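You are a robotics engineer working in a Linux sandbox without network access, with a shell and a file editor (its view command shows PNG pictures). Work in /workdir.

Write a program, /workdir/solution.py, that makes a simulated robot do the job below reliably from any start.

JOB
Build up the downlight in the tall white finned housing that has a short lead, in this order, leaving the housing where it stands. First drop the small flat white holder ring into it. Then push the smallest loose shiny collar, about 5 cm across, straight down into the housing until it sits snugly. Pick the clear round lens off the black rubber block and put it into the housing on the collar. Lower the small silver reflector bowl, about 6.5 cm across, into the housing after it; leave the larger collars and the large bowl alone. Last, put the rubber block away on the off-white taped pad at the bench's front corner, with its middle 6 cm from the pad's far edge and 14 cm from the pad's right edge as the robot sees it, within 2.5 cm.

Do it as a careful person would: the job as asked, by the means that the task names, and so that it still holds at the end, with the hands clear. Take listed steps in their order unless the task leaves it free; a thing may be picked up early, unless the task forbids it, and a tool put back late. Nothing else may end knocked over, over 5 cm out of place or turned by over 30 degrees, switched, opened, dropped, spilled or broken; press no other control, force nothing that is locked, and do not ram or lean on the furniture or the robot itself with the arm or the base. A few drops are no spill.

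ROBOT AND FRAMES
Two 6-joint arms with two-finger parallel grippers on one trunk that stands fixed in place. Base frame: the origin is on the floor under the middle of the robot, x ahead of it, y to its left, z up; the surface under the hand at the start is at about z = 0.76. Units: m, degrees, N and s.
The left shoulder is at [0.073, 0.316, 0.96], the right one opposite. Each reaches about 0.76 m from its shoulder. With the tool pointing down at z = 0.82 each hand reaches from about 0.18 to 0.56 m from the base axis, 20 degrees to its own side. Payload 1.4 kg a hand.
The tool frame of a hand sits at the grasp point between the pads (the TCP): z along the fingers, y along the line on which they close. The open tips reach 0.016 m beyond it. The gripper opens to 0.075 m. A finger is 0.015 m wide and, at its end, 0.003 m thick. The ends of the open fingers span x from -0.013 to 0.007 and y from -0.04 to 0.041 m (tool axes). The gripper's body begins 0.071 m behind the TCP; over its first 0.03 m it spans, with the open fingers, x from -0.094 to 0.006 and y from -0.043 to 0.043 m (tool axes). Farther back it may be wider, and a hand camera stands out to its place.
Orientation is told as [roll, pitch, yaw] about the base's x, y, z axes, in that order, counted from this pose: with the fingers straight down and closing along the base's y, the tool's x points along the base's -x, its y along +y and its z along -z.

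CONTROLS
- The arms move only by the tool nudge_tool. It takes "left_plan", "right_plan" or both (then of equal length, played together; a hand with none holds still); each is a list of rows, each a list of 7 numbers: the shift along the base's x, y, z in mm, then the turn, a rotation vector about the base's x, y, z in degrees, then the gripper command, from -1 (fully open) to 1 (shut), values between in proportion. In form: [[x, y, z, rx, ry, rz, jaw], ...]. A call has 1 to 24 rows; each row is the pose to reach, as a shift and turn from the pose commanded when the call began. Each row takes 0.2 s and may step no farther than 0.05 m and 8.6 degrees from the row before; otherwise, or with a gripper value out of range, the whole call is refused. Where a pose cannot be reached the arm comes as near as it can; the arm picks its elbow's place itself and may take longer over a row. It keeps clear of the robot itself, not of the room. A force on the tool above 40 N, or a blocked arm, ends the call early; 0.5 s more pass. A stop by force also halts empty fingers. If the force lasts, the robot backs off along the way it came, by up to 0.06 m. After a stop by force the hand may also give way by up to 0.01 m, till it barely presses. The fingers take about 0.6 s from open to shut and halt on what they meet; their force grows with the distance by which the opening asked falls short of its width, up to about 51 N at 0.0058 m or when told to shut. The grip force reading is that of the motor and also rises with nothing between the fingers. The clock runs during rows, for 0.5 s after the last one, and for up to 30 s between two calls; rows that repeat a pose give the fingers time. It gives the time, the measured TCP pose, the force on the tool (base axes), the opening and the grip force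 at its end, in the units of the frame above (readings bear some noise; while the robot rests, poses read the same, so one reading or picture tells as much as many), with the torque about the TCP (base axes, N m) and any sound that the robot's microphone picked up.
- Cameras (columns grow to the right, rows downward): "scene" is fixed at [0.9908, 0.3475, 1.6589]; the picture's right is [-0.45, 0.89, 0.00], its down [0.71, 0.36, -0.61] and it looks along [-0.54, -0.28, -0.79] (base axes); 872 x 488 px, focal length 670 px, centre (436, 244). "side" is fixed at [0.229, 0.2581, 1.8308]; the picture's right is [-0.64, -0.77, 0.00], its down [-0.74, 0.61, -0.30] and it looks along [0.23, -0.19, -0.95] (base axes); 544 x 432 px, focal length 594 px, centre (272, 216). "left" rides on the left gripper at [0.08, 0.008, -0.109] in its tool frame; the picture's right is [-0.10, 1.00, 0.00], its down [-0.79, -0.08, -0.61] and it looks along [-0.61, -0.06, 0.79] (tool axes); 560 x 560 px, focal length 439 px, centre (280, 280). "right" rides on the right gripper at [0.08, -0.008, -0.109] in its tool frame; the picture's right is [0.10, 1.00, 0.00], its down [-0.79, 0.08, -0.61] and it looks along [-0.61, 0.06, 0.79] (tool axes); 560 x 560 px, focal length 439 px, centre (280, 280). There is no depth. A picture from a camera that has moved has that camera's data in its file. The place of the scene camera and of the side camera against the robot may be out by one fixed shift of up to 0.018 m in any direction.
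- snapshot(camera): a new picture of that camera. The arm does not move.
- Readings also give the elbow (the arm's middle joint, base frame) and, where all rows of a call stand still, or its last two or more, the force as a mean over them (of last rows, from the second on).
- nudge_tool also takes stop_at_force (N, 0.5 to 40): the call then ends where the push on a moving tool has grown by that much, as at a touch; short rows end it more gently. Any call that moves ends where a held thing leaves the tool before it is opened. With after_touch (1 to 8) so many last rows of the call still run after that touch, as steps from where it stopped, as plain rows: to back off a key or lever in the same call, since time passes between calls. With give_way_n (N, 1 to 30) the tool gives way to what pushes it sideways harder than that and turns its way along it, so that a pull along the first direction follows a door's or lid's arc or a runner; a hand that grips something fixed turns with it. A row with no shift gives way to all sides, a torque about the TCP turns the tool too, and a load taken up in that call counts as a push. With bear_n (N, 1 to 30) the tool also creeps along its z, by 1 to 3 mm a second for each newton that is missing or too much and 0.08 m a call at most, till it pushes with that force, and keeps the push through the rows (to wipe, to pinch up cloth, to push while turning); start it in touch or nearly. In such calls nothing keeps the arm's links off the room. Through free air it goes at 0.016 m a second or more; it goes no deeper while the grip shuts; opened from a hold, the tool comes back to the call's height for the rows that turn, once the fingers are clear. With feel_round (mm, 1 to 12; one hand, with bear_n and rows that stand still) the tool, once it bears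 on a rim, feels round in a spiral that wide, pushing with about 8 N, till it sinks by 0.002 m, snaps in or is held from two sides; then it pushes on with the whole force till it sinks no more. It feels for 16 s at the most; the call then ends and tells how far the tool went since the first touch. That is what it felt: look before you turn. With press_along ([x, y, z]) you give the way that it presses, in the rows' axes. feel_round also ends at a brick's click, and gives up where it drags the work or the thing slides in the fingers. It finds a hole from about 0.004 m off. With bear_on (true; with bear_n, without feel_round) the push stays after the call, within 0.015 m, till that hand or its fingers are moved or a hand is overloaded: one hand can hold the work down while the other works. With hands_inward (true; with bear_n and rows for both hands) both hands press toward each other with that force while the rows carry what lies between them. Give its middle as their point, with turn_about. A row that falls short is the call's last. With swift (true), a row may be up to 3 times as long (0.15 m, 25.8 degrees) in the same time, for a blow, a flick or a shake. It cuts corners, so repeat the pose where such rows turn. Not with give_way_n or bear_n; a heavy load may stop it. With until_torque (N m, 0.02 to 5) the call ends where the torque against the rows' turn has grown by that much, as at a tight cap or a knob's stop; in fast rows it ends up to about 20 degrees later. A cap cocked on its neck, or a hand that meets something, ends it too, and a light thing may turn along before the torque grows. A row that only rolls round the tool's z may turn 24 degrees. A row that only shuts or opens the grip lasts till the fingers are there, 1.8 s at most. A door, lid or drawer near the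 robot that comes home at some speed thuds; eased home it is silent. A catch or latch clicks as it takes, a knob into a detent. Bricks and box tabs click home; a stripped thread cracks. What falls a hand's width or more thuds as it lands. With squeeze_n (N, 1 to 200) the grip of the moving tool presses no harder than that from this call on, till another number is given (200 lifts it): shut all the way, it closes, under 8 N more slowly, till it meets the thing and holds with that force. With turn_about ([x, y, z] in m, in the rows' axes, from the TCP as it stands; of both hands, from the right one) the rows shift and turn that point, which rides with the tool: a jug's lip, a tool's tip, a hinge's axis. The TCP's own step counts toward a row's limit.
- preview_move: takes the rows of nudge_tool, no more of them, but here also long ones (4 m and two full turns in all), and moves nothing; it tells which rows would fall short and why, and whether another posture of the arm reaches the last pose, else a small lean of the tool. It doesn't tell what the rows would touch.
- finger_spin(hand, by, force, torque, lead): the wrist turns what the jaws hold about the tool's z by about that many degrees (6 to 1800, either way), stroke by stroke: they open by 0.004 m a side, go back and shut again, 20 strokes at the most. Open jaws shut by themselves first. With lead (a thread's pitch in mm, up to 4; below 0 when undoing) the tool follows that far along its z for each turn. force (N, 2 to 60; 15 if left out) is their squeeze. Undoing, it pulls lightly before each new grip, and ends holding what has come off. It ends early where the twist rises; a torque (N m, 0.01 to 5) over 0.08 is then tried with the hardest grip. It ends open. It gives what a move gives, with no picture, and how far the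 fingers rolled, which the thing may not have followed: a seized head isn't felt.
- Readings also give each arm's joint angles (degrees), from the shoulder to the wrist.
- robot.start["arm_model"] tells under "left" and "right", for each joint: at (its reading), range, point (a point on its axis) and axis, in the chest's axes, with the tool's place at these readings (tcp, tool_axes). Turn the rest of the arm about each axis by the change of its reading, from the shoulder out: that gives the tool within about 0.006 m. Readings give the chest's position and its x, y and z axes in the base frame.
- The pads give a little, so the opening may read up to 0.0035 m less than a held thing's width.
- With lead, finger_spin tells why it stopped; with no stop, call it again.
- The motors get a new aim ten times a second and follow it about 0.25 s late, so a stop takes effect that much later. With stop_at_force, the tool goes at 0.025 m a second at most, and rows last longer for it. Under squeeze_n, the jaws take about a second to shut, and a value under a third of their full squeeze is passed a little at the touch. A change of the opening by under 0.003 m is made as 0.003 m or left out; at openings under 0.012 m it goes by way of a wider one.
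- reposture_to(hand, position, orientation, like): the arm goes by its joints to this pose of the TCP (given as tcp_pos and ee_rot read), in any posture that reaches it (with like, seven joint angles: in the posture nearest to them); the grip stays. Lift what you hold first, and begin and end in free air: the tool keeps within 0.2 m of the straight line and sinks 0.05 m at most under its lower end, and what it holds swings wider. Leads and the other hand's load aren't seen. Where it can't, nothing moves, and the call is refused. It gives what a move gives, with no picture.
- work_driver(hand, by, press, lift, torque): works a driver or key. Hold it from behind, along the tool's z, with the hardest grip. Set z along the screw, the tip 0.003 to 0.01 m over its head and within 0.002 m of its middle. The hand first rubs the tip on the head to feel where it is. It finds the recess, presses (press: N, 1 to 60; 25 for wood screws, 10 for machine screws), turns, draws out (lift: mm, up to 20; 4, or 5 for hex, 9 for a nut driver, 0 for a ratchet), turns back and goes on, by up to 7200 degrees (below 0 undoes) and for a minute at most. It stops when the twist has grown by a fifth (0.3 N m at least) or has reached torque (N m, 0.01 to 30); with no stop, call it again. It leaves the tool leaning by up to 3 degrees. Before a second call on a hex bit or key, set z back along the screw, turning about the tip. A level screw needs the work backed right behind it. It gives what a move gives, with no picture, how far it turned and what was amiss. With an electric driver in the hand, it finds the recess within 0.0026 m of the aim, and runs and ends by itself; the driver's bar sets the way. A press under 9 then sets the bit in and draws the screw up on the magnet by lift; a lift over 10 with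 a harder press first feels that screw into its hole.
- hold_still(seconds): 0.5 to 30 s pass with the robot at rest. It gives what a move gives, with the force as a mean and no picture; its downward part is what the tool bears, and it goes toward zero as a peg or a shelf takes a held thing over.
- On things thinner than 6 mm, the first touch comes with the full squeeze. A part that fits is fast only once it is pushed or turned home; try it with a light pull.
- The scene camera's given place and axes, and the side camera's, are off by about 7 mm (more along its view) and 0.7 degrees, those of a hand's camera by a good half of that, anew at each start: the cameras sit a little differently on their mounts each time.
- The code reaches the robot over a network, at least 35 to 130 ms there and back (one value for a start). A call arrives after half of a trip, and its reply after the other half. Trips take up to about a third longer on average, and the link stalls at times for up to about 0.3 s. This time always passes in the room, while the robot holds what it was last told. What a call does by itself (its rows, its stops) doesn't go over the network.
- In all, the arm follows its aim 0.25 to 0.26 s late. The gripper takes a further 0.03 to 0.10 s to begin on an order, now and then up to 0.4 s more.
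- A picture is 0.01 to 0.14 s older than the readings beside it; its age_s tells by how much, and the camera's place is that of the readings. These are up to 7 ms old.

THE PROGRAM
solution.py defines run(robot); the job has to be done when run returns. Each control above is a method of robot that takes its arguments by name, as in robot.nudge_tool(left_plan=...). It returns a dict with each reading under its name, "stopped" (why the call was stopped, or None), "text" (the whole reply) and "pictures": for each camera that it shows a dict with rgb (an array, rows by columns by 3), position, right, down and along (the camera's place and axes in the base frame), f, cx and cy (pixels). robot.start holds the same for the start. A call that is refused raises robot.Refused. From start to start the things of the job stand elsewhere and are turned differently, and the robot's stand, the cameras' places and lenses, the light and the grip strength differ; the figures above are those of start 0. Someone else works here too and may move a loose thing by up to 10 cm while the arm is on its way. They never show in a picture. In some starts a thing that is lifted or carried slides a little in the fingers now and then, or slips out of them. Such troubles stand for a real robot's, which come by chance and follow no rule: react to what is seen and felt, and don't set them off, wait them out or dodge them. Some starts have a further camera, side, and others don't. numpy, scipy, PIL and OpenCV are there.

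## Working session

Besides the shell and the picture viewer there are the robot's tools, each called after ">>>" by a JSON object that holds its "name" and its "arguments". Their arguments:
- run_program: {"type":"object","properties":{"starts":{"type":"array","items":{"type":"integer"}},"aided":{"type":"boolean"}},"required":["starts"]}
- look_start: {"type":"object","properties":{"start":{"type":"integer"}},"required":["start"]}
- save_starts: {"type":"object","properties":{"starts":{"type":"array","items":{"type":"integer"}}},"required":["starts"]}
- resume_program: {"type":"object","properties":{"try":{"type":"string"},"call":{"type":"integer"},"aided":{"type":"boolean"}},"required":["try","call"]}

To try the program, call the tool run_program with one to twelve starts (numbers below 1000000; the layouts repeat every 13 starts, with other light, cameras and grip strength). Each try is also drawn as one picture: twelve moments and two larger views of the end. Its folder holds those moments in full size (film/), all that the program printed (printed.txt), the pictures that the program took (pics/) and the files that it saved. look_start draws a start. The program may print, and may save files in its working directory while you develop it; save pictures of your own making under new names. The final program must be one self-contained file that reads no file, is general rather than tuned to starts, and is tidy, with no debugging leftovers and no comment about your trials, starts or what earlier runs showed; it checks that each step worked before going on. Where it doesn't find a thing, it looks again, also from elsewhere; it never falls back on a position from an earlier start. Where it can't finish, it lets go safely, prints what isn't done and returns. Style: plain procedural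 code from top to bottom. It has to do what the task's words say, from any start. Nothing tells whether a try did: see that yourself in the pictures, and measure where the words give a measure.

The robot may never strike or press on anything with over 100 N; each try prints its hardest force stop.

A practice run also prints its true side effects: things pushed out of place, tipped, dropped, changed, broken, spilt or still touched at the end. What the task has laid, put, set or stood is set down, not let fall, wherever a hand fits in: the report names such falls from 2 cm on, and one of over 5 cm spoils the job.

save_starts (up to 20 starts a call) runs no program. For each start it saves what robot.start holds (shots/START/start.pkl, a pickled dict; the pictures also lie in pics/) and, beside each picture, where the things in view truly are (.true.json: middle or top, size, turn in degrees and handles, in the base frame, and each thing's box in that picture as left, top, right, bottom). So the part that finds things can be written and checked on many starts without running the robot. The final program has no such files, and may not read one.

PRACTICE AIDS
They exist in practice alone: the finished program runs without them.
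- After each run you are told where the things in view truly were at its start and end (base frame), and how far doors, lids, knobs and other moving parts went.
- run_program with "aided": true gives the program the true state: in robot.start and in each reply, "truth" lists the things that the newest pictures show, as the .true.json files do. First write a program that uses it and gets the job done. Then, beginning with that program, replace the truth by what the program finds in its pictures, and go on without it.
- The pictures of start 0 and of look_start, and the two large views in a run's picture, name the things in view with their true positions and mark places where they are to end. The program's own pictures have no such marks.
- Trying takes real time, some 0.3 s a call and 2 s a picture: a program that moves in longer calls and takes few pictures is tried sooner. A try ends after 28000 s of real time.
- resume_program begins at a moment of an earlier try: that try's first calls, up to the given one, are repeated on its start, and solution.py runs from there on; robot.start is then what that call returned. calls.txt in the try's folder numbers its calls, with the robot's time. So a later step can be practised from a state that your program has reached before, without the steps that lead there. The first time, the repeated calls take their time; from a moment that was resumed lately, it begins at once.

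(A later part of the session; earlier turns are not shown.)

```bash
cd /workdir; cat dev/p3.py
```

```text
# ---------------------------------------------------------------- pictures

def as_view(picture):
    grey = cv2.GaussianBlur(np.asarray(picture["rgb"], np.float32).mean(2), (0, 0), 0.8)
    return dict(grey=grey, slopes=np.gradient(grey)[::-1], free=np.ones(grey.shape, np.uint8), f=picture["f"],
                centre=np.array([picture["cx"], picture["cy"]]) - 0.5, position=np.array(picture["position"], float),
                axes=np.array([picture["right"], picture["down"], picture["along"]], float))


def project(view, points):
    local = (points - view["position"]) @ view["axes"].T
    return view["centre"] + view["f"] * local[..., :2] / np.maximum(local[..., 2:], 1e-3)


def sample(image, pixels):
    return map_coordinates(image, [pixels[..., 1], pixels[..., 0]], order=1, mode="constant")


def cover(view, points, margin=5):
    """Marks the part of the picture that the hull of the points takes up as hidden."""
    hull = cv2.convexHull(np.clip(project(view, points), -3000, 3000).astype(np.int32))
    cv2.fillConvexPoly(view["free"], hull, 0)
    cv2.polylines(view["free"], [hull], True, 0, 2 * margin)


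def hide(view, name, top):
    """Returns the view without what the thing takes up in it."""
    view, thing = dict(view, free=view["free"].copy()), THINGS[name]
    cover(view, np.vstack([top + (thing["radius"] + 0.0015) * ring_of(16) - drop * UP for drop in (0, thing["height"])]), 2)
    return view


def hand_view(arm):
    """A picture from the hand, with the camera's pose corrected and the gripper masked."""
    view = as_view(arm["robot"].snapshot(camera=arm["side"])["pictures"][arm["side"]])
    position, rotation = view["position"] + view["axes"].T @ arm["camera"][0], view["axes"].T @ arm["camera"][1]
    tool = arm["lean"] @ rotation @ TOOL_DOWN
    view["position"] = position + arm["lean"] @ (view["position"] - position) + tool @ arm["mount"]
    view["axes"] = view["axes"] @ arm["lean"].T
    view.update(tcp=position, tool=tool, gap=float(reading(arm, "finger_gap")))
    for side in (-1, 1):
        for k in range(len(FINGER) - 1):
            cover(view, position + finger_corners(FINGER[k:k + 2], view["gap"], side) @ tool.T)
    cover(view, position + box([-0.094, 0.007], [-0.07, 0.07], [-0.052, -0.1]) @ tool.T)
    return view


def normals(view, points, tangents, outward):
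    pixels = project(view, points)
    along = project(view, points + 1e-4 * tangents) - pixels
    across = np.stack([along[:, 1], -along[:, 0]], 1) / (np.linalg.norm(along, axis=1)[:, None] + 1e-12)
    side = np.sum(across * (project(view, points + 1e-4 * outward) - pixels), 1)
    return pixels, across * np.sign(side)[:, None]


def nearest_edges(view, pixels, across, polarity, reach):
    """Looks along each normal for the nearest edge that runs the right way. Returns the edges and their strength."""
    offsets = np.arange(-reach - 0.25, reach + 0.3, 0.25)
    places = pixels[:, None] + offsets[:, None] * across[:, None]
    x, y = (sample(slope, places) for slope in view["slopes"])
    slope, skew = x * across[:, :1] + y * across[:, 1:], np.abs(x * across[:, 1:] - y * across[:, :1])
    slope = np.where(polarity[:, None] == 0, np.abs(slope), slope * polarity[:, None])
    before, peak, after = slope[:, :-2], slope[:, 1:-1], slope[:, 2:]
    strength = peak * (peak >= before) * (peak > after) * (skew[:, 1:-1] < 0.4 * peak)
    best = np.arange(len(pixels)), np.argmax(np.sqrt(np.clip(strength, 0, 12)) * np.exp(-(offsets[1:-1] / reach) ** 2), 1)
    fine = 0.5 * (before - after)[best] / np.minimum((before - 2 * peak + after)[best], -1e-6)
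    return pixels + (offsets[1:-1][best[1]] + 0.25 * np.clip(fine, -1, 1))[:, None] * across, strength[best]


def fit_edges(view, outline, guess, spread, reaches, slack=1.0):
    """Fits outline(values) -> (points, tangents, outward, polarity, visible) to the picture's edges.

    The rows of spread are the likely errors of the guess.
    Returns the values and the share of the visible outline that lies on an edge.
    """
    values, used = np.array(guess, float), np.zeros(len(spread))
    for reach in reaches:
        points, tangents, outward, polarity, visible = outline(values)
        pixels, across = normals(view, points, tangents, outward)
        seen = visible & (sample(view["free"], pixels) > 0)
        edges, strength = nearest_edges(view, pixels, across, polarity, reach)
        weight, scale = seen * np.clip(strength / 4 - 0.25, 0, 1), max(0.35, reach / 5)
        slopes = np.array([np.sum((project(view, outline(values + 0.01 * step)[0]) - pixels) * across, 1)
                           for step in spread]).T / 0.01
        miss, change = np.sum((pixels - edges) * across, 1), np.zeros(len(spread))
        for _ in range(5):
            robust = weight / (1 + ((miss + slopes @ change) / scale) ** 2) / (3 * scale) ** 2
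            change = np.linalg.solve(slopes.T @ (slopes * robust[:, None]) + np.eye(len(spread)),
                                     -slopes.T @ (robust * miss) - used)
        values, used = values + change @ spread, used + change
    good = seen & (strength > 2) & (np.abs(miss + slopes @ change) < slack)
    return values, good.sum() / max(seen.sum(), 0.4 * visible.sum(), 1)


def best_fit(view, outline, starts, shifts, spread):
    """Tries each start of an outline at every shift, and fits the few that match the picture's edges best."""
    x, y = view["slopes"]
    steep = np.hypot(x, y) + 1e-3
    strong, disc = np.clip(steep / 3 - 0.33, 0, 1) * view["free"], cv2.getStructuringElement(cv2.MORPH_ELLIPSE, (5, 5))
    facing = np.array([cv2.dilate(strong * np.clip(((x * a + y * b) / steep - 0.87) / 0.1, 0, 1), disc)
                       for a, b, _ in ring_of(16).tolist()])
    matches = []
    for start in starts:
        points, tangents, outward, polarity, visible = outline(start)
        keep = np.flatnonzero(visible)[::2]
        across = normals(view, points, tangents, outward)[1][keep] * np.where(polarity[keep] < 0, -1, 1)[:, None]
        way = np.round(np.arctan2(across[:, 1], across[:, 0]) * 8 / np.pi).astype(int) % 16
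        pixels = np.clip(np.round(project(view, points[keep] + shifts[:, None])), 0, np.array(x.shape[::-1]) - 1).astype(int)
        scores = np.maximum(*(facing[k, pixels[..., 1], pixels[..., 0]]
                              for k in (way, (way + 8 * (polarity[keep] == 0)) % 16))).mean(1)
        matches += [(scores[k], np.r_[start[:3] + shifts[k], start[3:]]) for k in np.argsort(-scores)[:3]]
    starts = [start for _, start in sorted(matches, key=lambda match: -match[0])[:5]]
    return max((fit_edges(view, outline, start, spread, (5, 4, 3, 2, 2)) for start in starts), key=lambda fit: fit[1])


def calibrate_mount(arm, view):
    """Finds where the hand's camera sits from the outline of the open fingers."""
    rows = []
    for side in (-1, 1):
        corners = np.array([(-0.019, 0, -0.004), (0.001, 0, 0.016), (0.007, 0, 0.016), (0.007, 0.0025, 0.016),
                            (0.007, 0.0066, -0.004)])
        corners = (corners + [0, view["gap"] / 2, 0]) * [1, side, 1]
        outward = [(0, -side, 0), (0, -side, 0), (0, 0, 1), (0, side, 0)]
        for a, b, out, count in zip(corners, corners[1:], outward, (14, 4, 4, 14)):
            rows += [(a + (b - a) * (k + 0.5) / count, (b - a) / np.linalg.norm(b - a), out) for k in range(count)]
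    points, tangents, outward = (np.array(column) @ view["tool"].T for column in zip(*rows))
    ones = np.ones(len(points))

    def outline(shift):
        return view["tcp"] + points + shift, tangents, outward, ones, ones > 0

    view = dict(view, free=np.ones_like(view["free"]))
    side = np.arange(-12, 13) * 0.001
    shift, quality = best_fit(view, outline, [np.zeros(3)], box(side, side, side[::3]) @ view["axes"], 0.01 * np.eye(3))
    if quality > 0.6:
        arm["mount"] = arm["mount"] - view["tool"].T @ shift
    return quality > 0.6


def round_outline(view, name):
    """The circles of a round thing as a function of (place, tilt about x and y, unused yaw)."""
    thing, spokes = THINGS[name], ring_of(72)
    local = np.vstack([radius * spokes + height * UP for radius, height, _ in thing["circles"]])
    outward = np.vstack([spokes] * len(thing["circles"]))
    tangents = np.cross(UP, outward)
    polarity = np.repeat([circle[2] for circle in thing["circles"]], len(spokes))

    def outline(values):
        rotation = turn([values[3], values[4], 0])
        points = values[:3] + local @ rotation.T
        rays, visible = (view["position"] - points) @ rotation, np.ones(len(local), bool)
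        for height, radius in thing.get("solid", []):
            passing = local + rays * ((height - local[:, 2]) / rays[:, 2])[:, None]
            visible &= (height <= local[:, 2]) | (np.hypot(*passing.T[:2]) > radius + 0.001)
        return points, tangents @ rotation.T, outward @ rotation.T, polarity, visible

    return outline


def block_outline(view):
    """The silhouette of the block as a function of (place, tilt about x and y, yaw)."""
    rows = []
    for along, first, second in (np.roll(np.eye(3), k, 0) for k in range(3)):
        for a, b in ((first, second), (first, -second), (-first, second), (-first, -second)):
            rows += [((a + b + share * along) * (BLOCK - 0.001) / 2 - BLOCK * UP / 2, along, a, b)
                     for share in np.linspace(-0.85, 0.85, int(along @ BLOCK / 0.0025))]
    columns = [np.array(column) for column in zip(*rows)]

    def outline(values):
        rotation = turn([values[3], values[4], 0]) @ turn([0, 0, values[5]])
        local, tangents, a, b = (column @ rotation.T for column in columns)
        rays = view["position"] - values[:3] - local
        return values[:3] + local, tangents, a + b, np.ones(len(a)), np.sum(rays * a, 1) * np.sum(rays * b, 1) < 0

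    return outline


def outline_of(view, name):
    return block_outline(view) if name == "block" else round_outline(view, name)


def as_found(values, quality):
    """A fitted thing: its place, its tilt, its yaw and how much of its outline fits."""
    return dict(top=values[:3], tilt=np.r_[values[3:5], 0], yaw=values[5], quality=quality)


def measure_standing(view, name, guess, span, depth=0.016, tilt=3.0):
    """Fits a thing that stands about level, within span of a guess along the bench and depth along the line of sight."""
    sight = guess - view["position"]
    pitch = 3.5 * np.linalg.norm(sight) / view["f"]
    side = np.arange(-round(span / pitch), round(span / pitch) + 1) * pitch
    along = np.arange(-round(depth / 0.008), round(depth / 0.008) + 1) * 0.008
    shifts = box(side, side, along) @ np.vstack([np.eye(3)[:2], sight / np.linalg.norm(sight)])
    starts = [np.r_[guess, 0, 0, yaw] for yaw in (range(-90, 90, 6) if name == "block" else [0])]
    spread = np.diag([0.02, 0.02, max(depth, 0.0003), tilt, tilt, 10])
    return as_found(*best_fit(view, outline_of(view, name), starts, shifts, spread))


def measure_inside(view, housing, name):
    """Fits a part on its seat, as seen through the housing's mouth. Returns how far off the middle it lies, or None."""
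    upright, mouth = turn(housing["tilt"]), np.zeros_like(view["free"])
    cv2.fillConvexPoly(mouth, project(view, housing["top"] + MOUTH * ring_of(36) @ upright.T).astype(np.int32), 1)
    view, seat = dict(view, free=view["free"] & mouth), housing["top"] - THINGS[name]["seat"] * upright @ UP
    if name == "reflector":
        # Its outline is much like the lens's, but its light side covers the dark gap round the collar.
        part = measure_standing(view, name, seat, 0.005, depth=0.001, tilt=2.0)
        bands = (project(view, housing["top"] - 0.02 * UP + radius * ring_of(72)) for radius in (0.027, 0.0335))
        inner, outer = (np.median(sample(view["grey"], band)[sample(view["free"], band) > 0]) for band in bands)
        there = inner > outer
    else:
        part = measure_standing(view, name, seat, 0.012, depth=0.004)
        there = part["quality"] > (0.45 if name == "collar" else 0.7)
    if not there or name == "collar" and measure_inside(view, housing, "ring") is not None:
        return None
    return upright.T @ (part["top"] - seat) * FLAT


def measure_held(view, name, guess, axis, enough):
    """Fits a thing in the fingers. Unless enough of it fits as before, it has shifted with the pads or slid down them."""
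    closing, outline = view["tool"][:, 1], outline_of(view, name)
    before = np.r_[guess, turn_onto(UP, axis)[:2], np.degrees(np.arctan2(-closing[0], closing[1]))]
    quality = fit_edges(view, outline, before, np.diag([1e-4, 1e-4, 1e-4, 0.2, 0.2, 3]), (2, 2), 1.5)[1]
    if quality > enough:
        return as_found(before, quality)
    # Too little of the smaller parts shows to tell their distance from the camera, so they keep their place outward.
    ways, spread = np.array([closing, UP, np.cross(closing, UP)]), np.diag([0.002, 0.002, 0.002, 1.5, 1.5, 3.0])
    spread[:3, :3] = ways * [[0.002], [0.002], [0.002 if name in ("reflector", "block") else 0.00015]]
    shifts = box(np.arange(-3, 4), np.arange(-6, 4), [0]) @ ways * 0.001
    return as_found(*best_fit(view, outline, [before], shifts, spread))


def top_view(view, image, low, size, height, cell):
    """The picture as seen from straight above, for things at the given height."""
    x, y = np.mgrid[:size[0], :size[1]] * cell
    pixels = project(view, np.stack([x + low[0], y + low[1], np.full(x.shape, height)], -1)).astype(np.float32)
    return cv2.remap(image, pixels[..., 0], pixels[..., 1], cv2.INTER_LINEAR)


def search(view, name, top, low, high, cell=0.0015):
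    """Places between two corners where the picture looks like the thing, as (score, place), the best first."""
    size, layers, total = tuple(int(n) for n in (np.subtract(high, low) / cell)), {}, 0
    fineness = cell * view["f"] / (view["position"][2] - top)
    grey = cv2.GaussianBlur(view["grey"], (0, 0), max(0.1, 0.3 * fineness))
    for cue, radius, height, width, weight in THINGS[name]["looks"]:
        if height not in layers:
            light = cv2.GaussianBlur(np.log(top_view(view, grey, low, size, top + height, cell) + 15), (0, 0), 0.6)
            free = cv2.erode(top_view(view, view["free"], low, size, top + height, cell), np.ones((5, 5)))
            dark = np.minimum((cv2.morphologyEx(light, cv2.MORPH_CLOSE, np.ones((47, 47))) - light) / 0.4, 1)
            layers[height] = dark, np.array(np.gradient(light)), free.astype(np.float32)
        dark, slopes, free = layers[height]
        half = int((radius + 3 * width) / cell) + 2
        spokes = np.mgrid[-half:half + 1, -half:half + 1].astype(np.float32)
        length = np.maximum(np.hypot(*spokes), 1e-3)
        band = np.exp(-0.5 * ((length * cell - radius) / width) ** 2)
        band /= band.sum()
        steep = np.hypot(*slopes)
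        pairs = dict(edge=zip(slopes / np.maximum(steep, 0.05), band * spokes / length),
                     busy=[(np.minimum(steep / 0.08, 1), band)], dark=[(dark, band)])[cue]
        share = cv2.filter2D(free, -1, band, borderType=cv2.BORDER_CONSTANT)
        value = sum(cv2.filter2D(image * free, -1, kernel, borderType=cv2.BORDER_CONSTANT) for image, kernel in pairs)
        total = total + np.where(share > 0.35, weight * value / np.maximum(share, 0.7 if cue == "edge" else 0.1), -9)
    peaks = np.argwhere((total == maximum_filter(total, 25)) & (total > 0.45))
    return sorted(((float(total[tuple(peak)]), np.r_[low + peak * cell, top]) for peak in peaks), key=lambda p: -p[0])


def pad_goal(view):
    """Where the block belongs as this picture has it, from the pad's far and right edges; None if they don't show."""
    low, size, cell = np.array([0.05, -0.65]), (190, 250), 0.004
    free = top_view(view, view["free"], low, size, PAD_TOP, cell).astype(np.float32)
    light = np.log(top_view(view, view["grey"], low, size, PAD_TOP, cell) + 15)
    light = np.clip(light - np.median(light[free > 0]), -0.1, 0.5) * free
    grid, matches = np.moveaxis(np.mgrid[-60:61, -60:61] * cell, 0, -1), []
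    for yaw in range(-30, 31, 5):
        beyond = (np.abs(grid @ turn([0, 0, yaw])[:2, :2]) - PAD / 2).max(-1)
        inner, outer = (beyond < 0) & (beyond > -0.04), (beyond > 0) & (beyond < 0.03)
        score = cv2.filter2D(light, -1, (inner / inner.sum() - outer / outer.sum()).astype(np.float32))
        matches.append((score.max(), *(low + cell * np.array(np.unravel_index(score.argmax(), size))), yaw))
    score, *guess = max(matches)
    shares = np.linspace(-0.9, 0.9, 50)[:, None]
    outward = np.repeat([[1.0, 0, 0], [0, -1.0, 0], [0, 1.0, 0]], len(shares), 0)
    tangents = np.cross(UP, outward)
    unit = outward + np.vstack([shares] * 3) * tangents

    def outline(values):
        rotation = turn([0, 0, values[2]])
        points = np.r_[values[:2], PAD_TOP] + unit * np.r_[PAD[0], values[3], 0] / 2 @ rotation.T
        return points, tangents @ rotation.T, outward @ rotation.T, -np.ones(len(unit)), np.ones(len(unit), bool)

    values, quality = fit_edges(view, outline, np.r_[guess, PAD[1]], np.diag([0.02, 0.02, 5, 0.015]), (8, 6, 4, 3, 2), 1.5)
    if score < 0.12 or quality < 0.45:
        return None
    return np.r_[values[:2], PAD_TOP] + turn([0, 0, values[2]]) @ ([PAD[0] / 2, -values[3] / 2, 0] + FROM_PAD_EDGES)
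```

```bash
cd /workdir; cat dev/p4.py
```

```text
# ---------------------------------------------------------------- finding things

def fixed_views(site):
    """New pictures from the fixed cameras, shifted to agree with what the hand has measured."""
    views = {}
    for camera, shift in site["shifts"].items():
        views[camera] = as_view(site["robot"].snapshot(camera=camera)["pictures"][camera])
        views[camera]["position"] += shift
    return views


def levels(name):
    """The heights at which the top of a loose thing can be."""
    top = BENCH + THINGS[name]["height"]
    return [top + BLOCK[2], top] if name == "lens" else [top]


def survey(site, views):
    """Lists where each thing still on the bench may be, the likeliest place first, and notes the clear cases."""
    places, taken = {}, []
    for name in site["loose"]:
        hits = [hit for view in views for top in levels(name) for hit in search(view, name, top, *WORK_AREA)]
        places[name] = []
        for score, place in sorted(hits, key=lambda hit: -hit[0]):
            near = min(level_distance(place, site[side]["shoulder"]) for side in site["hands"][name]) < REACH
            if near and all(level_distance(place, other) > 0.035 for other in places[name] + taken):
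                if score > 0.8 and not places[name]:
                    site["places"][name] = place
                    taken.append(place)
                places[name].append(place)
    return places


def confirm(arm, view, name, guess, span, level=True, enough=0.62):
    """Measures a standing thing from the hand. As it stands level, its seeming tilt tells how the hand leans."""
    found = measure_standing(view, name, guess, span, tilt=4.0 if level else 1.5)
    correction = turn(-found["tilt"])
    found["top"] = view["tcp"] + correction @ (found["top"] - view["tcp"])
    if found["quality"] < enough or min(abs(found["top"][2] - top) for top in levels(name)) > 0.028:
        return None
    if level:
        arm["lean"] = correction @ arm["lean"]
    return found


def bench_view(arm):
    """The hand's picture without what it holds."""
    view = hand_view(arm)
    if not arm["calibrated"] and view["gap"] > 0.05 and not arm["load"]:
        arm["calibrated"] = calibrate_mount(arm, view)
        view = hand_view(arm) if arm["calibrated"] else view
    return hide(view, arm["load"]["name"], load_top(arm)) if arm["load"] else view


def locate(arm, site, name):
    """Finds a thing on the bench, moving the hand to one outlook after another till it shows. None if it doesn't."""
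    for outlook in OUTLOOKS:
        if outlook:
            with suppress(arm["robot"].Refused):
                look_at(arm, arm["shoulder"] * FLAT + turn([0, 0, outlook[0] * arm["inward"]]) @ [outlook[1], 0, BENCH + 0.1])
        views = list(fixed_views(site).values()) + ([bench_view(arm)] if outlook else [])
        for place in survey(site, views)[name][:2]:
            if level_distance(place, arm["shoulder"]) > REACH:
                continue
            look_at(arm, place)
            view = bench_view(arm)
            hits = sorted((hit for top in levels(name) for hit in search(view, name, top, place[:2] - 0.17, place[:2] + 0.17)),
                          key=lambda hit: -hit[0])
            for guess, span in [(near, 0.006) for _, near in hits[:2]] + [(place, 0.035)]:
                found = confirm(arm, view, name, guess, span, level=name == "housing")
                if found:
                    site["places"][name] = found["top"]
                    return found
    return None


def register(site, housing):
    """Shifts the fixed cameras so that they see the housing where the hand has measured it."""
    for camera, view in fixed_views(site).items():
        hits = search(view, "housing", levels("housing")[0], housing[:2] - 0.11, housing[:2] + 0.11)
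        if hits and level_distance(hits[0][1], housing) < 0.05:
            site["shifts"][camera] = site["shifts"][camera] + (housing - hits[0][1]) * FLAT


# ---------------------------------------------------------------- picking up and setting down

def grip_attitude(arm, site, name, top, yaw, tilt, swings):
    """The attitude nearest to the wished one that the arm reaches and that keeps the hand off the other things."""
    depth, gap = THINGS[name]["grip"][:2]
    others = [(site["places"][other], THINGS[other]["radius"]) for other in site["loose"]
              if other != name and other in site["places"]]
    options = []
    for swing in swings:
        for change in (0, -6, 6, -12, 12, 18):
            rotation = attitude(yaw + swing, tilt + change)
            points = top - depth * UP + hand_points(gap, rotation)
            room = min([np.maximum(np.hypot(*(points - place).T[:2]) - radius, points[:, 2] - place[2] - 0.008).min()
                        for place, radius in others] + [1.0])
            options.append((abs(swing) / 30 + abs(change) / 4 + max(0, 0.012 - room) * 800, rotation))
    for _, rotation in sorted(options, key=lambda option: option[0]):
        if inverse(arm, top + 0.036 * UP, rotation)[1] and inverse(arm, top - depth * UP, rotation)[1]:
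            return rotation
    raise RuntimeError(f"the {name} is out of reach")


def holds(arm, name):
    return abs(reading(arm, "finger_gap") - THINGS[name]["grip"][3]) < 0.0033


def load_top(arm):
    tip, rotation = tip_pose(arm)
    return tip + rotation @ arm["load"]["offset"]


def see_load(arm, view, enough=0.4):
    """Measures how the held thing sits in the fingers: its top and its axis, both in the hand's frame."""
    load, (tip, rotation) = arm["load"], tip_pose(arm)
    if not holds(arm, load["name"]):
        raise RuntimeError(f"the {load['name']} is no longer in the fingers")
    found = measure_held(view, load["name"], load_top(arm), rotation @ load["axis"], enough)
    if found["quality"] < 0.3:
        raise RuntimeError(f"the {load['name']} sits badly in the fingers")
    load.update(offset=rotation.T @ (found["top"] - tip), axis=rotation.T @ turn(found["tilt"]) @ UP)


def take(arm, site, name, found, tilt):
    """Picks a thing up, looking at it anew at each stage of the way down, and checks that it came along."""
    depth, entry, grip, _ = THINGS[name]["grip"]
    top, yaw, swings = found["top"], bearing(arm, found["top"]), (0, 20, -20, 40, -40, 65, -65, 90, -90)
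    tilt = max(tilt, least_tilt(arm, top))
    if name == "block" or name == "lens" and top[2] > BENCH + BLOCK[2] / 2 + 0.003:
        if name == "lens":
            found = measure_standing(hide(bench_view(arm), "lens", top), "block", top - 0.003 * UP, 0.016, 0.004, 1.0)
        yaw, swings = yaw + (found["yaw"] - yaw + 90) % 180 - 90, (0, 12, -12)
    rotation = grip_attitude(arm, site, name, top, yaw, tilt, swings)
    set_gap(arm, max(entry, 0.052))
    travel(arm, top + 0.036 * UP, rotation)
    for height, span in ((0.011, 0.025), (-depth, 0.008)):
        found = confirm(arm, bench_view(arm), name, top, span)
        if not found or not arm["calibrated"]:
            raise RuntimeError(f"the {name} is not to be seen under the hand")
        top = found["top"]
        if entry < 0.052 and height > 0:
            set_gap(arm, entry)
        move(arm, top + height * UP, rotation)
        settle(arm, top + height * UP, 0.002, tries=3)
    set_gap(arm, grip, squeeze_n=THINGS[name]["squeeze"])
    if not holds(arm, name):
        set_gap(arm, entry)
        raise RuntimeError(f"the fingers missed the {name}")
    tip, facing = tip_pose(arm)
    arm["load"] = dict(name=name, offset=facing.T @ (top - tip), axis=facing.T @ UP, origin=top, rotation=facing, tilt=tilt)
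    move(arm, tip + 0.02 * UP, rotation)
    see_load(arm, hand_view(arm), enough=1.0)


def lower_till_borne(arm, tip, rotation):
    """Goes down to where the load should touch and on in small steps till it does, then takes the push off."""
    move(arm, tip + 0.005 * UP, rotation)
    settle(arm, tip + 0.005 * UP, 0.002, tries=2)
    for beyond in np.arange(0.006, 0.03, 0.005):
        trim(arm, tip - beyond * UP - tip_pose(arm)[0])
        if tip_pose(arm)[0][2] - tip[2] + beyond > 0.006:
            break
    relax(arm)


def release(arm, gap):
    """Lets the load go, asking for more room if the fingers don't move."""
    held = reading(arm, "finger_gap")
    for more in (0.0, 0.0, 0.002, 0.004):
        set_gap(arm, gap + more * np.sign(gap - held))
        if abs(reading(arm, "finger_gap") - held) > 0.002:
            arm["load"] = None
            return
    raise RuntimeError(f"the fingers would not let go of the {arm['load']['name']}")


def set_down(arm, top, rotation):
    load = arm["load"]
    travel(arm, top + 0.03 * UP - rotation @ load["offset"], rotation)
    see_load(arm, hand_view(arm))
    lower_till_borne(arm, top - rotation @ load["offset"], rotation)
    release(arm, THINGS[load["name"]]["grip"][1])
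    rise(arm)


def let_go(arm):
    """Frees the hand after a mishap: what it still holds goes back to where it was taken from."""
    load = arm["load"]
    arm["reply"] = arm["robot"].hold_still(seconds=1.5)
    try:
        if load and abs(reading(arm, "finger_gap") - THINGS[load["name"]]["grip"][2]) > 0.003:
            tip = load["origin"] - load["rotation"] @ load["offset"]
            if level_distance(tip, tip_pose(arm)[0]) > 0.012:
                travel(arm, tip + 0.02 * UP, load["rotation"])
            move(arm, tip + 0.006 * UP, load["rotation"])
            settle(arm, tip + 0.001 * UP, 0.002, tries=2)
            release(arm, THINGS[load["name"]]["grip"][1])
    except (RuntimeError, arm["robot"].Refused) as trouble:
        print("while setting it back:", trouble)
    arm["load"] = None
    rise(arm)
    set_gap(arm, FULL_GAP)


# ---------------------------------------------------------------- the housing

def depth_that_fits(gap, rotation):
    """How far under the rim the fingertips can go before the widening fingers touch the mouth."""
    points = hand_points(gap, rotation)
    radii = np.hypot(*points.T[:2])
    return points[(radii > MOUTH - 0.0025) & (radii < THINGS["housing"]["radius"] + 0.008), 2].min()


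def waist(arm):
    """Where the held part is widest: the middle of its lowest circle."""
    load = arm["load"]
    return load_top(arm) + min(height for _, height, _ in THINGS[load["name"]]["circles"]) * tip_pose(arm)[1] @ load["axis"]


def see_rim(arm, site, view, span):
    """Measures the housing's rim anew. Returns whether it showed."""
    found = confirm(arm, view, "housing", site["places"]["housing"], span, enough=0.5)
    if found:
        site["places"]["housing"] = found["top"]
    return bool(found)


def line_up(arm, site, aside, within):
    """Brings the held part level and, but for aside, centred just over the housing's mouth."""
    load, rotation = arm["load"], None
    height = THINGS[load["name"]]["height"]
    for _ in range(12):
        if rotation is None:
            rim = site["places"]["housing"]
            rotation = usual = attitude(bearing(arm, rim), least_tilt(arm, rim, load["tilt"]))
            travel(arm, rim + (height + 0.016) * UP - rotation @ load["offset"], rotation)
        view = hand_view(arm)
        see_load(arm, view)
        if not see_rim(arm, site, hide(view, load["name"], load_top(arm)), 0.02):
            if not locate(arm, site, "housing"):
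                raise RuntimeError("the housing is not to be seen")
            rotation = None
            continue
        tip, facing = tip_pose(arm)
        rim, righting = site["places"]["housing"], turn_onto(facing @ load["axis"], UP)
        miss = (rim + aside - waist(arm)) * FLAT + (rim[2] + height + 0.004 - load_top(arm)[2]) * UP
        righted, askew = turn(righting) @ facing, np.linalg.norm(righting) / (2 if height < 0.01 else 1)
        if askew > 4 and np.linalg.norm(turn_between(usual, righted)) < 25 and inverse(arm, tip + 0.01 * UP, righted)[1]:
            rotation = righted
            move(arm, rim + (height + 0.01) * UP - rotation @ load["offset"], rotation)
        elif askew > 8:
            raise RuntimeError(f"the {load['name']} hangs askew")
        elif np.linalg.norm(miss) > 0.009:
            move(arm, tip + miss, rotation)
        elif abs(miss[2]) > 0.0025:
            trim(arm, miss)
        elif np.hypot(*miss[:2]) > within:
            trim(arm, miss * FLAT)
        else:
            return
    raise RuntimeError(f"the {load['name']} would not line up with the housing")


def sink_loose(arm, site, aside):
    """Takes a part with play down to its seat, or as far as the fingers fit, and centres it there by the camera."""
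    load, (tip, rotation) = arm["load"], tip_pose(arm)
    thing = THINGS[load["name"]]
    depth = min(thing["seat"] + (rotation @ load["offset"])[2], depth_that_fits(thing["loosen"], rotation))
    move(arm, tip * FLAT + (site["places"]["housing"][2] - depth + 0.003) * UP, rotation)
    for attempt in range(9):
        if not see_rim(arm, site, hand_view(arm), 0.008):
            return False
        rim = site["places"]["housing"]
        miss, above = (rim + aside - waist(arm)) * FLAT, tip_pose(arm)[0][2] - rim[2] + depth
        if not -0.002 < above < 0.004 + 0.0005 * attempt:
            trim(arm, miss - above * UP)
        elif np.linalg.norm(miss) > 0.001 + 0.0002 * attempt:
            trim(arm, miss)
        else:
            return True
    return False


def sink_close(arm, site):
    """Takes a part that barely fits through the mouth in short steps, and down to its seat. Returns whether it got there."""
    load, tip = arm["load"], tip_pose(arm)[0]
    thing, over_rim = THINGS[load["name"]], load_top(arm)[2] - site["places"]["housing"][2]
    mouth, seat = tip - (over_rim - thing["height"]) * UP, tip - (over_rim + thing["seat"]) * UP
    for _ in range(3):
        if tip_pose(arm)[0][2] > mouth[2] - 0.003:
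            trim(arm, mouth - 0.004 * UP - tip_pose(arm)[0])
    if tip_pose(arm)[0][2] > mouth[2] - 0.002 or not holds(arm, load["name"]):
        return False
    for goal in ((mouth + seat) / 2, seat + 0.001 * UP):
        trim(arm, goal - tip_pose(arm)[0])
    return settle(arm, seat + 0.001 * UP, 0.002, tries=2) < 0.005


def put_in(arm, site, name):
    """Takes the held part down into the housing, lets it go there and draws the fingers out."""
    outward = turn([0, 0, bearing(arm, site["places"]["housing"])])[:, 0]
    for aim in AIMS:
        if name == "reflector":
            line_up(arm, site, aim * outward, 0.001)
            sunk = sink_close(arm, site)
        else:
            line_up(arm, site, np.zeros(3), 0.0025)
            sunk = sink_loose(arm, site, clipped(site["aside"], 0.003))
        if not holds(arm, name):
            raise RuntimeError(f"the {name} is no longer in the fingers")
        if sunk:
            release(arm, THINGS[name]["loosen"])
            if name in ("ring", "collar"):
                set_gap(arm, 0.0)
                if reading(arm, "finger_gap") > 0.01:
                    set_gap(arm, THINGS[name]["loosen"])
            rise(arm, site["places"]["housing"][2] + 0.015)
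            return
    raise RuntimeError(f"the {name} would not go into the housing")


def reach_in(arm, site, aside, depth):
    """Brings the shut fingertips just over a place in the housing, and returns that place."""
    rim = site["places"]["housing"]
    rotation = attitude(bearing(arm, rim), least_tilt(arm, rim))
    set_gap(arm, 0.0)
    travel(arm, rim + 0.012 * UP, rotation)
    for height, span in ((0.008, 0.02), (0.003, 0.008)):
        if not see_rim(arm, site, hand_view(arm), span):
            raise RuntimeError("the housing is not to be seen")
        place = site["places"]["housing"] + aside - depth * UP
        if height > 0.005:
            move(arm, place + height * UP, rotation)
        settle(arm, place + height * UP, 0.0015, tries=3)
    return place


def press_collar(arm, site, aside):
    """Pushes the collar straight down with the shut fingertips, as long as they stay on its top."""
    top = reach_in(arm, site, aside, THINGS["collar"]["seat"])
    for force in PUSHES:
        push_down(arm, force)
        if level_distance(tip_pose(arm)[0], top) > 0.009:
            break
    relax(arm)
    rise(arm, site["places"]["housing"][2] + 0.015)


def centre_collar(arm, site, aside):
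    """Drags the collar to the middle, with the shut fingertips resting on its top."""
    reach_in(arm, site, aside, THINGS["collar"]["seat"])
    push_down(arm, PUSHES[0])
    goal = tip_pose(arm)[0] - 0.8 * aside
    for _ in range(5):
        miss = (goal - tip_pose(arm)[0]) * FLAT
        if -miss @ aside < 0.001 * np.linalg.norm(aside):
            break
        trim(arm, clipped(miss, 0.005))
    relax(arm)
    rise(arm, site["places"]["housing"][2] + 0.015)


def look_inside(arm, site, name):
    """Looks down into the housing. Returns how far off the middle the part lies there, or None if it doesn't."""
    for _ in range(2):
        look_at(arm, site["places"]["housing"], into=True)
        view = hand_view(arm)
        housing = measure_standing(view, "housing", site["places"]["housing"], 0.035)
        if housing["quality"] > 0.5:
            return measure_inside(view, housing, name)
        if not locate(arm, site, "housing"):
            break
    raise RuntimeError("the housing is not to be seen")


def build_in(arm, site, name):
    """Gets one part onto its seat, looking into the housing after each step for what is still to do."""
    aside, pressed, drags = None, name != "collar", 0
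    for _ in range(TRIES):
        try:
            if aside is None:
                found = locate(arm, site, name)
                if not found:
                    return False
                tilt = max(least_tilt(arm, site["places"]["housing"]), least_tilt(arm, found["top"]))
                take(arm, site, name, found, tilt)
                site["places"].pop(name)
                put_in(arm, site, name)
            elif not pressed and drags < 2 and np.linalg.norm(aside) > 0.0055:
                drags += 1
                centre_collar(arm, site, aside)
            elif not pressed:
                press_collar(arm, site, aside)
                pressed = True
            else:
                site["aside"] = aside
                site["loose"].remove(name)
                return True
        except (RuntimeError, arm["robot"].Refused) as trouble:
            print(f"{name}: {trouble}")
            away = level_distance(tip_pose(arm)[0], site["places"]["housing"]) > 0.07
            let_go(arm)
            if away and aside is None:
                continue
        aside = look_inside(arm, site, name)
    return False


# ---------------------------------------------------------------- the block

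def block_and_goal(site, views):
    """The block's place and its goal on the pad, as the mean over the pictures that show both."""
    pairs = []
    for view in views:
        goal = pad_goal(view)
        hits = [measure_standing(view, "block", place, 0.008, depth=0.0, tilt=0.01)
                for _, place in search(view, "block", levels("block")[0], *WORK_AREA)[:4]]
        best = max(hits, key=lambda hit: hit["quality"], default=dict(quality=0))
        if best["quality"] > 0.65 and goal is not None:
            pairs.append((best["top"], goal))
    return np.mean(pairs, 0) if pairs else None


def put_block_away(site):
    """Carries the block to the pad, measures where it has come to lie and moves it again till that is right."""
    left, right = site["left"], site["right"]
    site["loose"].append("block")
    rest(left, -30)
    for _ in range(TRIES):
        pair = block_and_goal(site, fixed_views(site).values())
        if pair is None:
            return False
        block, goal = pair
        if level_distance(block, goal) < 0.011:
            return True
        arm = left if least_tilt(left, goal) < 42 else right
        shoulder = -30 if arm is left else 40
        try:
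            if arm is right and joint_angles(arm)[0] < 20:
                rest(arm, joint_angles(arm)[0])
                rest(arm, shoulder)
            found = locate(arm, site, "block")
            if not found:
                return False
            tilt = max(least_tilt(arm, goal), least_tilt(arm, found["top"]))
            take(arm, site, "block", found, tilt)
            origin = arm["load"]["origin"]
            shift = origin - block if level_distance(origin, block) < 0.03 else (origin - block) * UP
            set_down(arm, goal + shift + BLOCK[2] * UP, attitude(bearing(arm, goal), tilt))
        except (RuntimeError, arm["robot"].Refused) as trouble:
            print(f"block: {trouble}")
            let_go(arm)
        rest(arm, shoulder)
    return False


# ---------------------------------------------------------------- the job

def run(robot):
    left, right = new_arm(robot, "left"), new_arm(robot, "right")
    left["inward"], right["inward"] = -1, 1
    site = dict(robot=robot, left=left, right=right, places={}, aside=np.zeros(3), loose=["housing", "ring", "reflector", "lens", "collar"],
                hands={name: ["left", "right"] if name == "block" else ["left"] for name in THINGS},
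                shifts={camera: np.zeros(3) for camera in ("scene", "side") if camera in robot.start["pictures"]})
    to_do = PARTS + ["block"]
    try:
        if tip_pose(right)[0][1] > -0.25:
            rest(right, joint_angles(right)[0])
        housing = locate(left, site, "housing")
        if housing:
            register(site, housing["top"])
            while to_do and (put_block_away(site) if to_do[0] == "block" else build_in(left, site, to_do[0])):
                to_do.pop(0)
    except (RuntimeError, robot.Refused) as trouble:
        print("stopped:", trouble)
    if to_do:
        for arm in (left, right):
            if arm["load"] or arm is left:
                let_go(arm)
        print("not done:", ", ".join(to_do))
    else:
        print("done")
```

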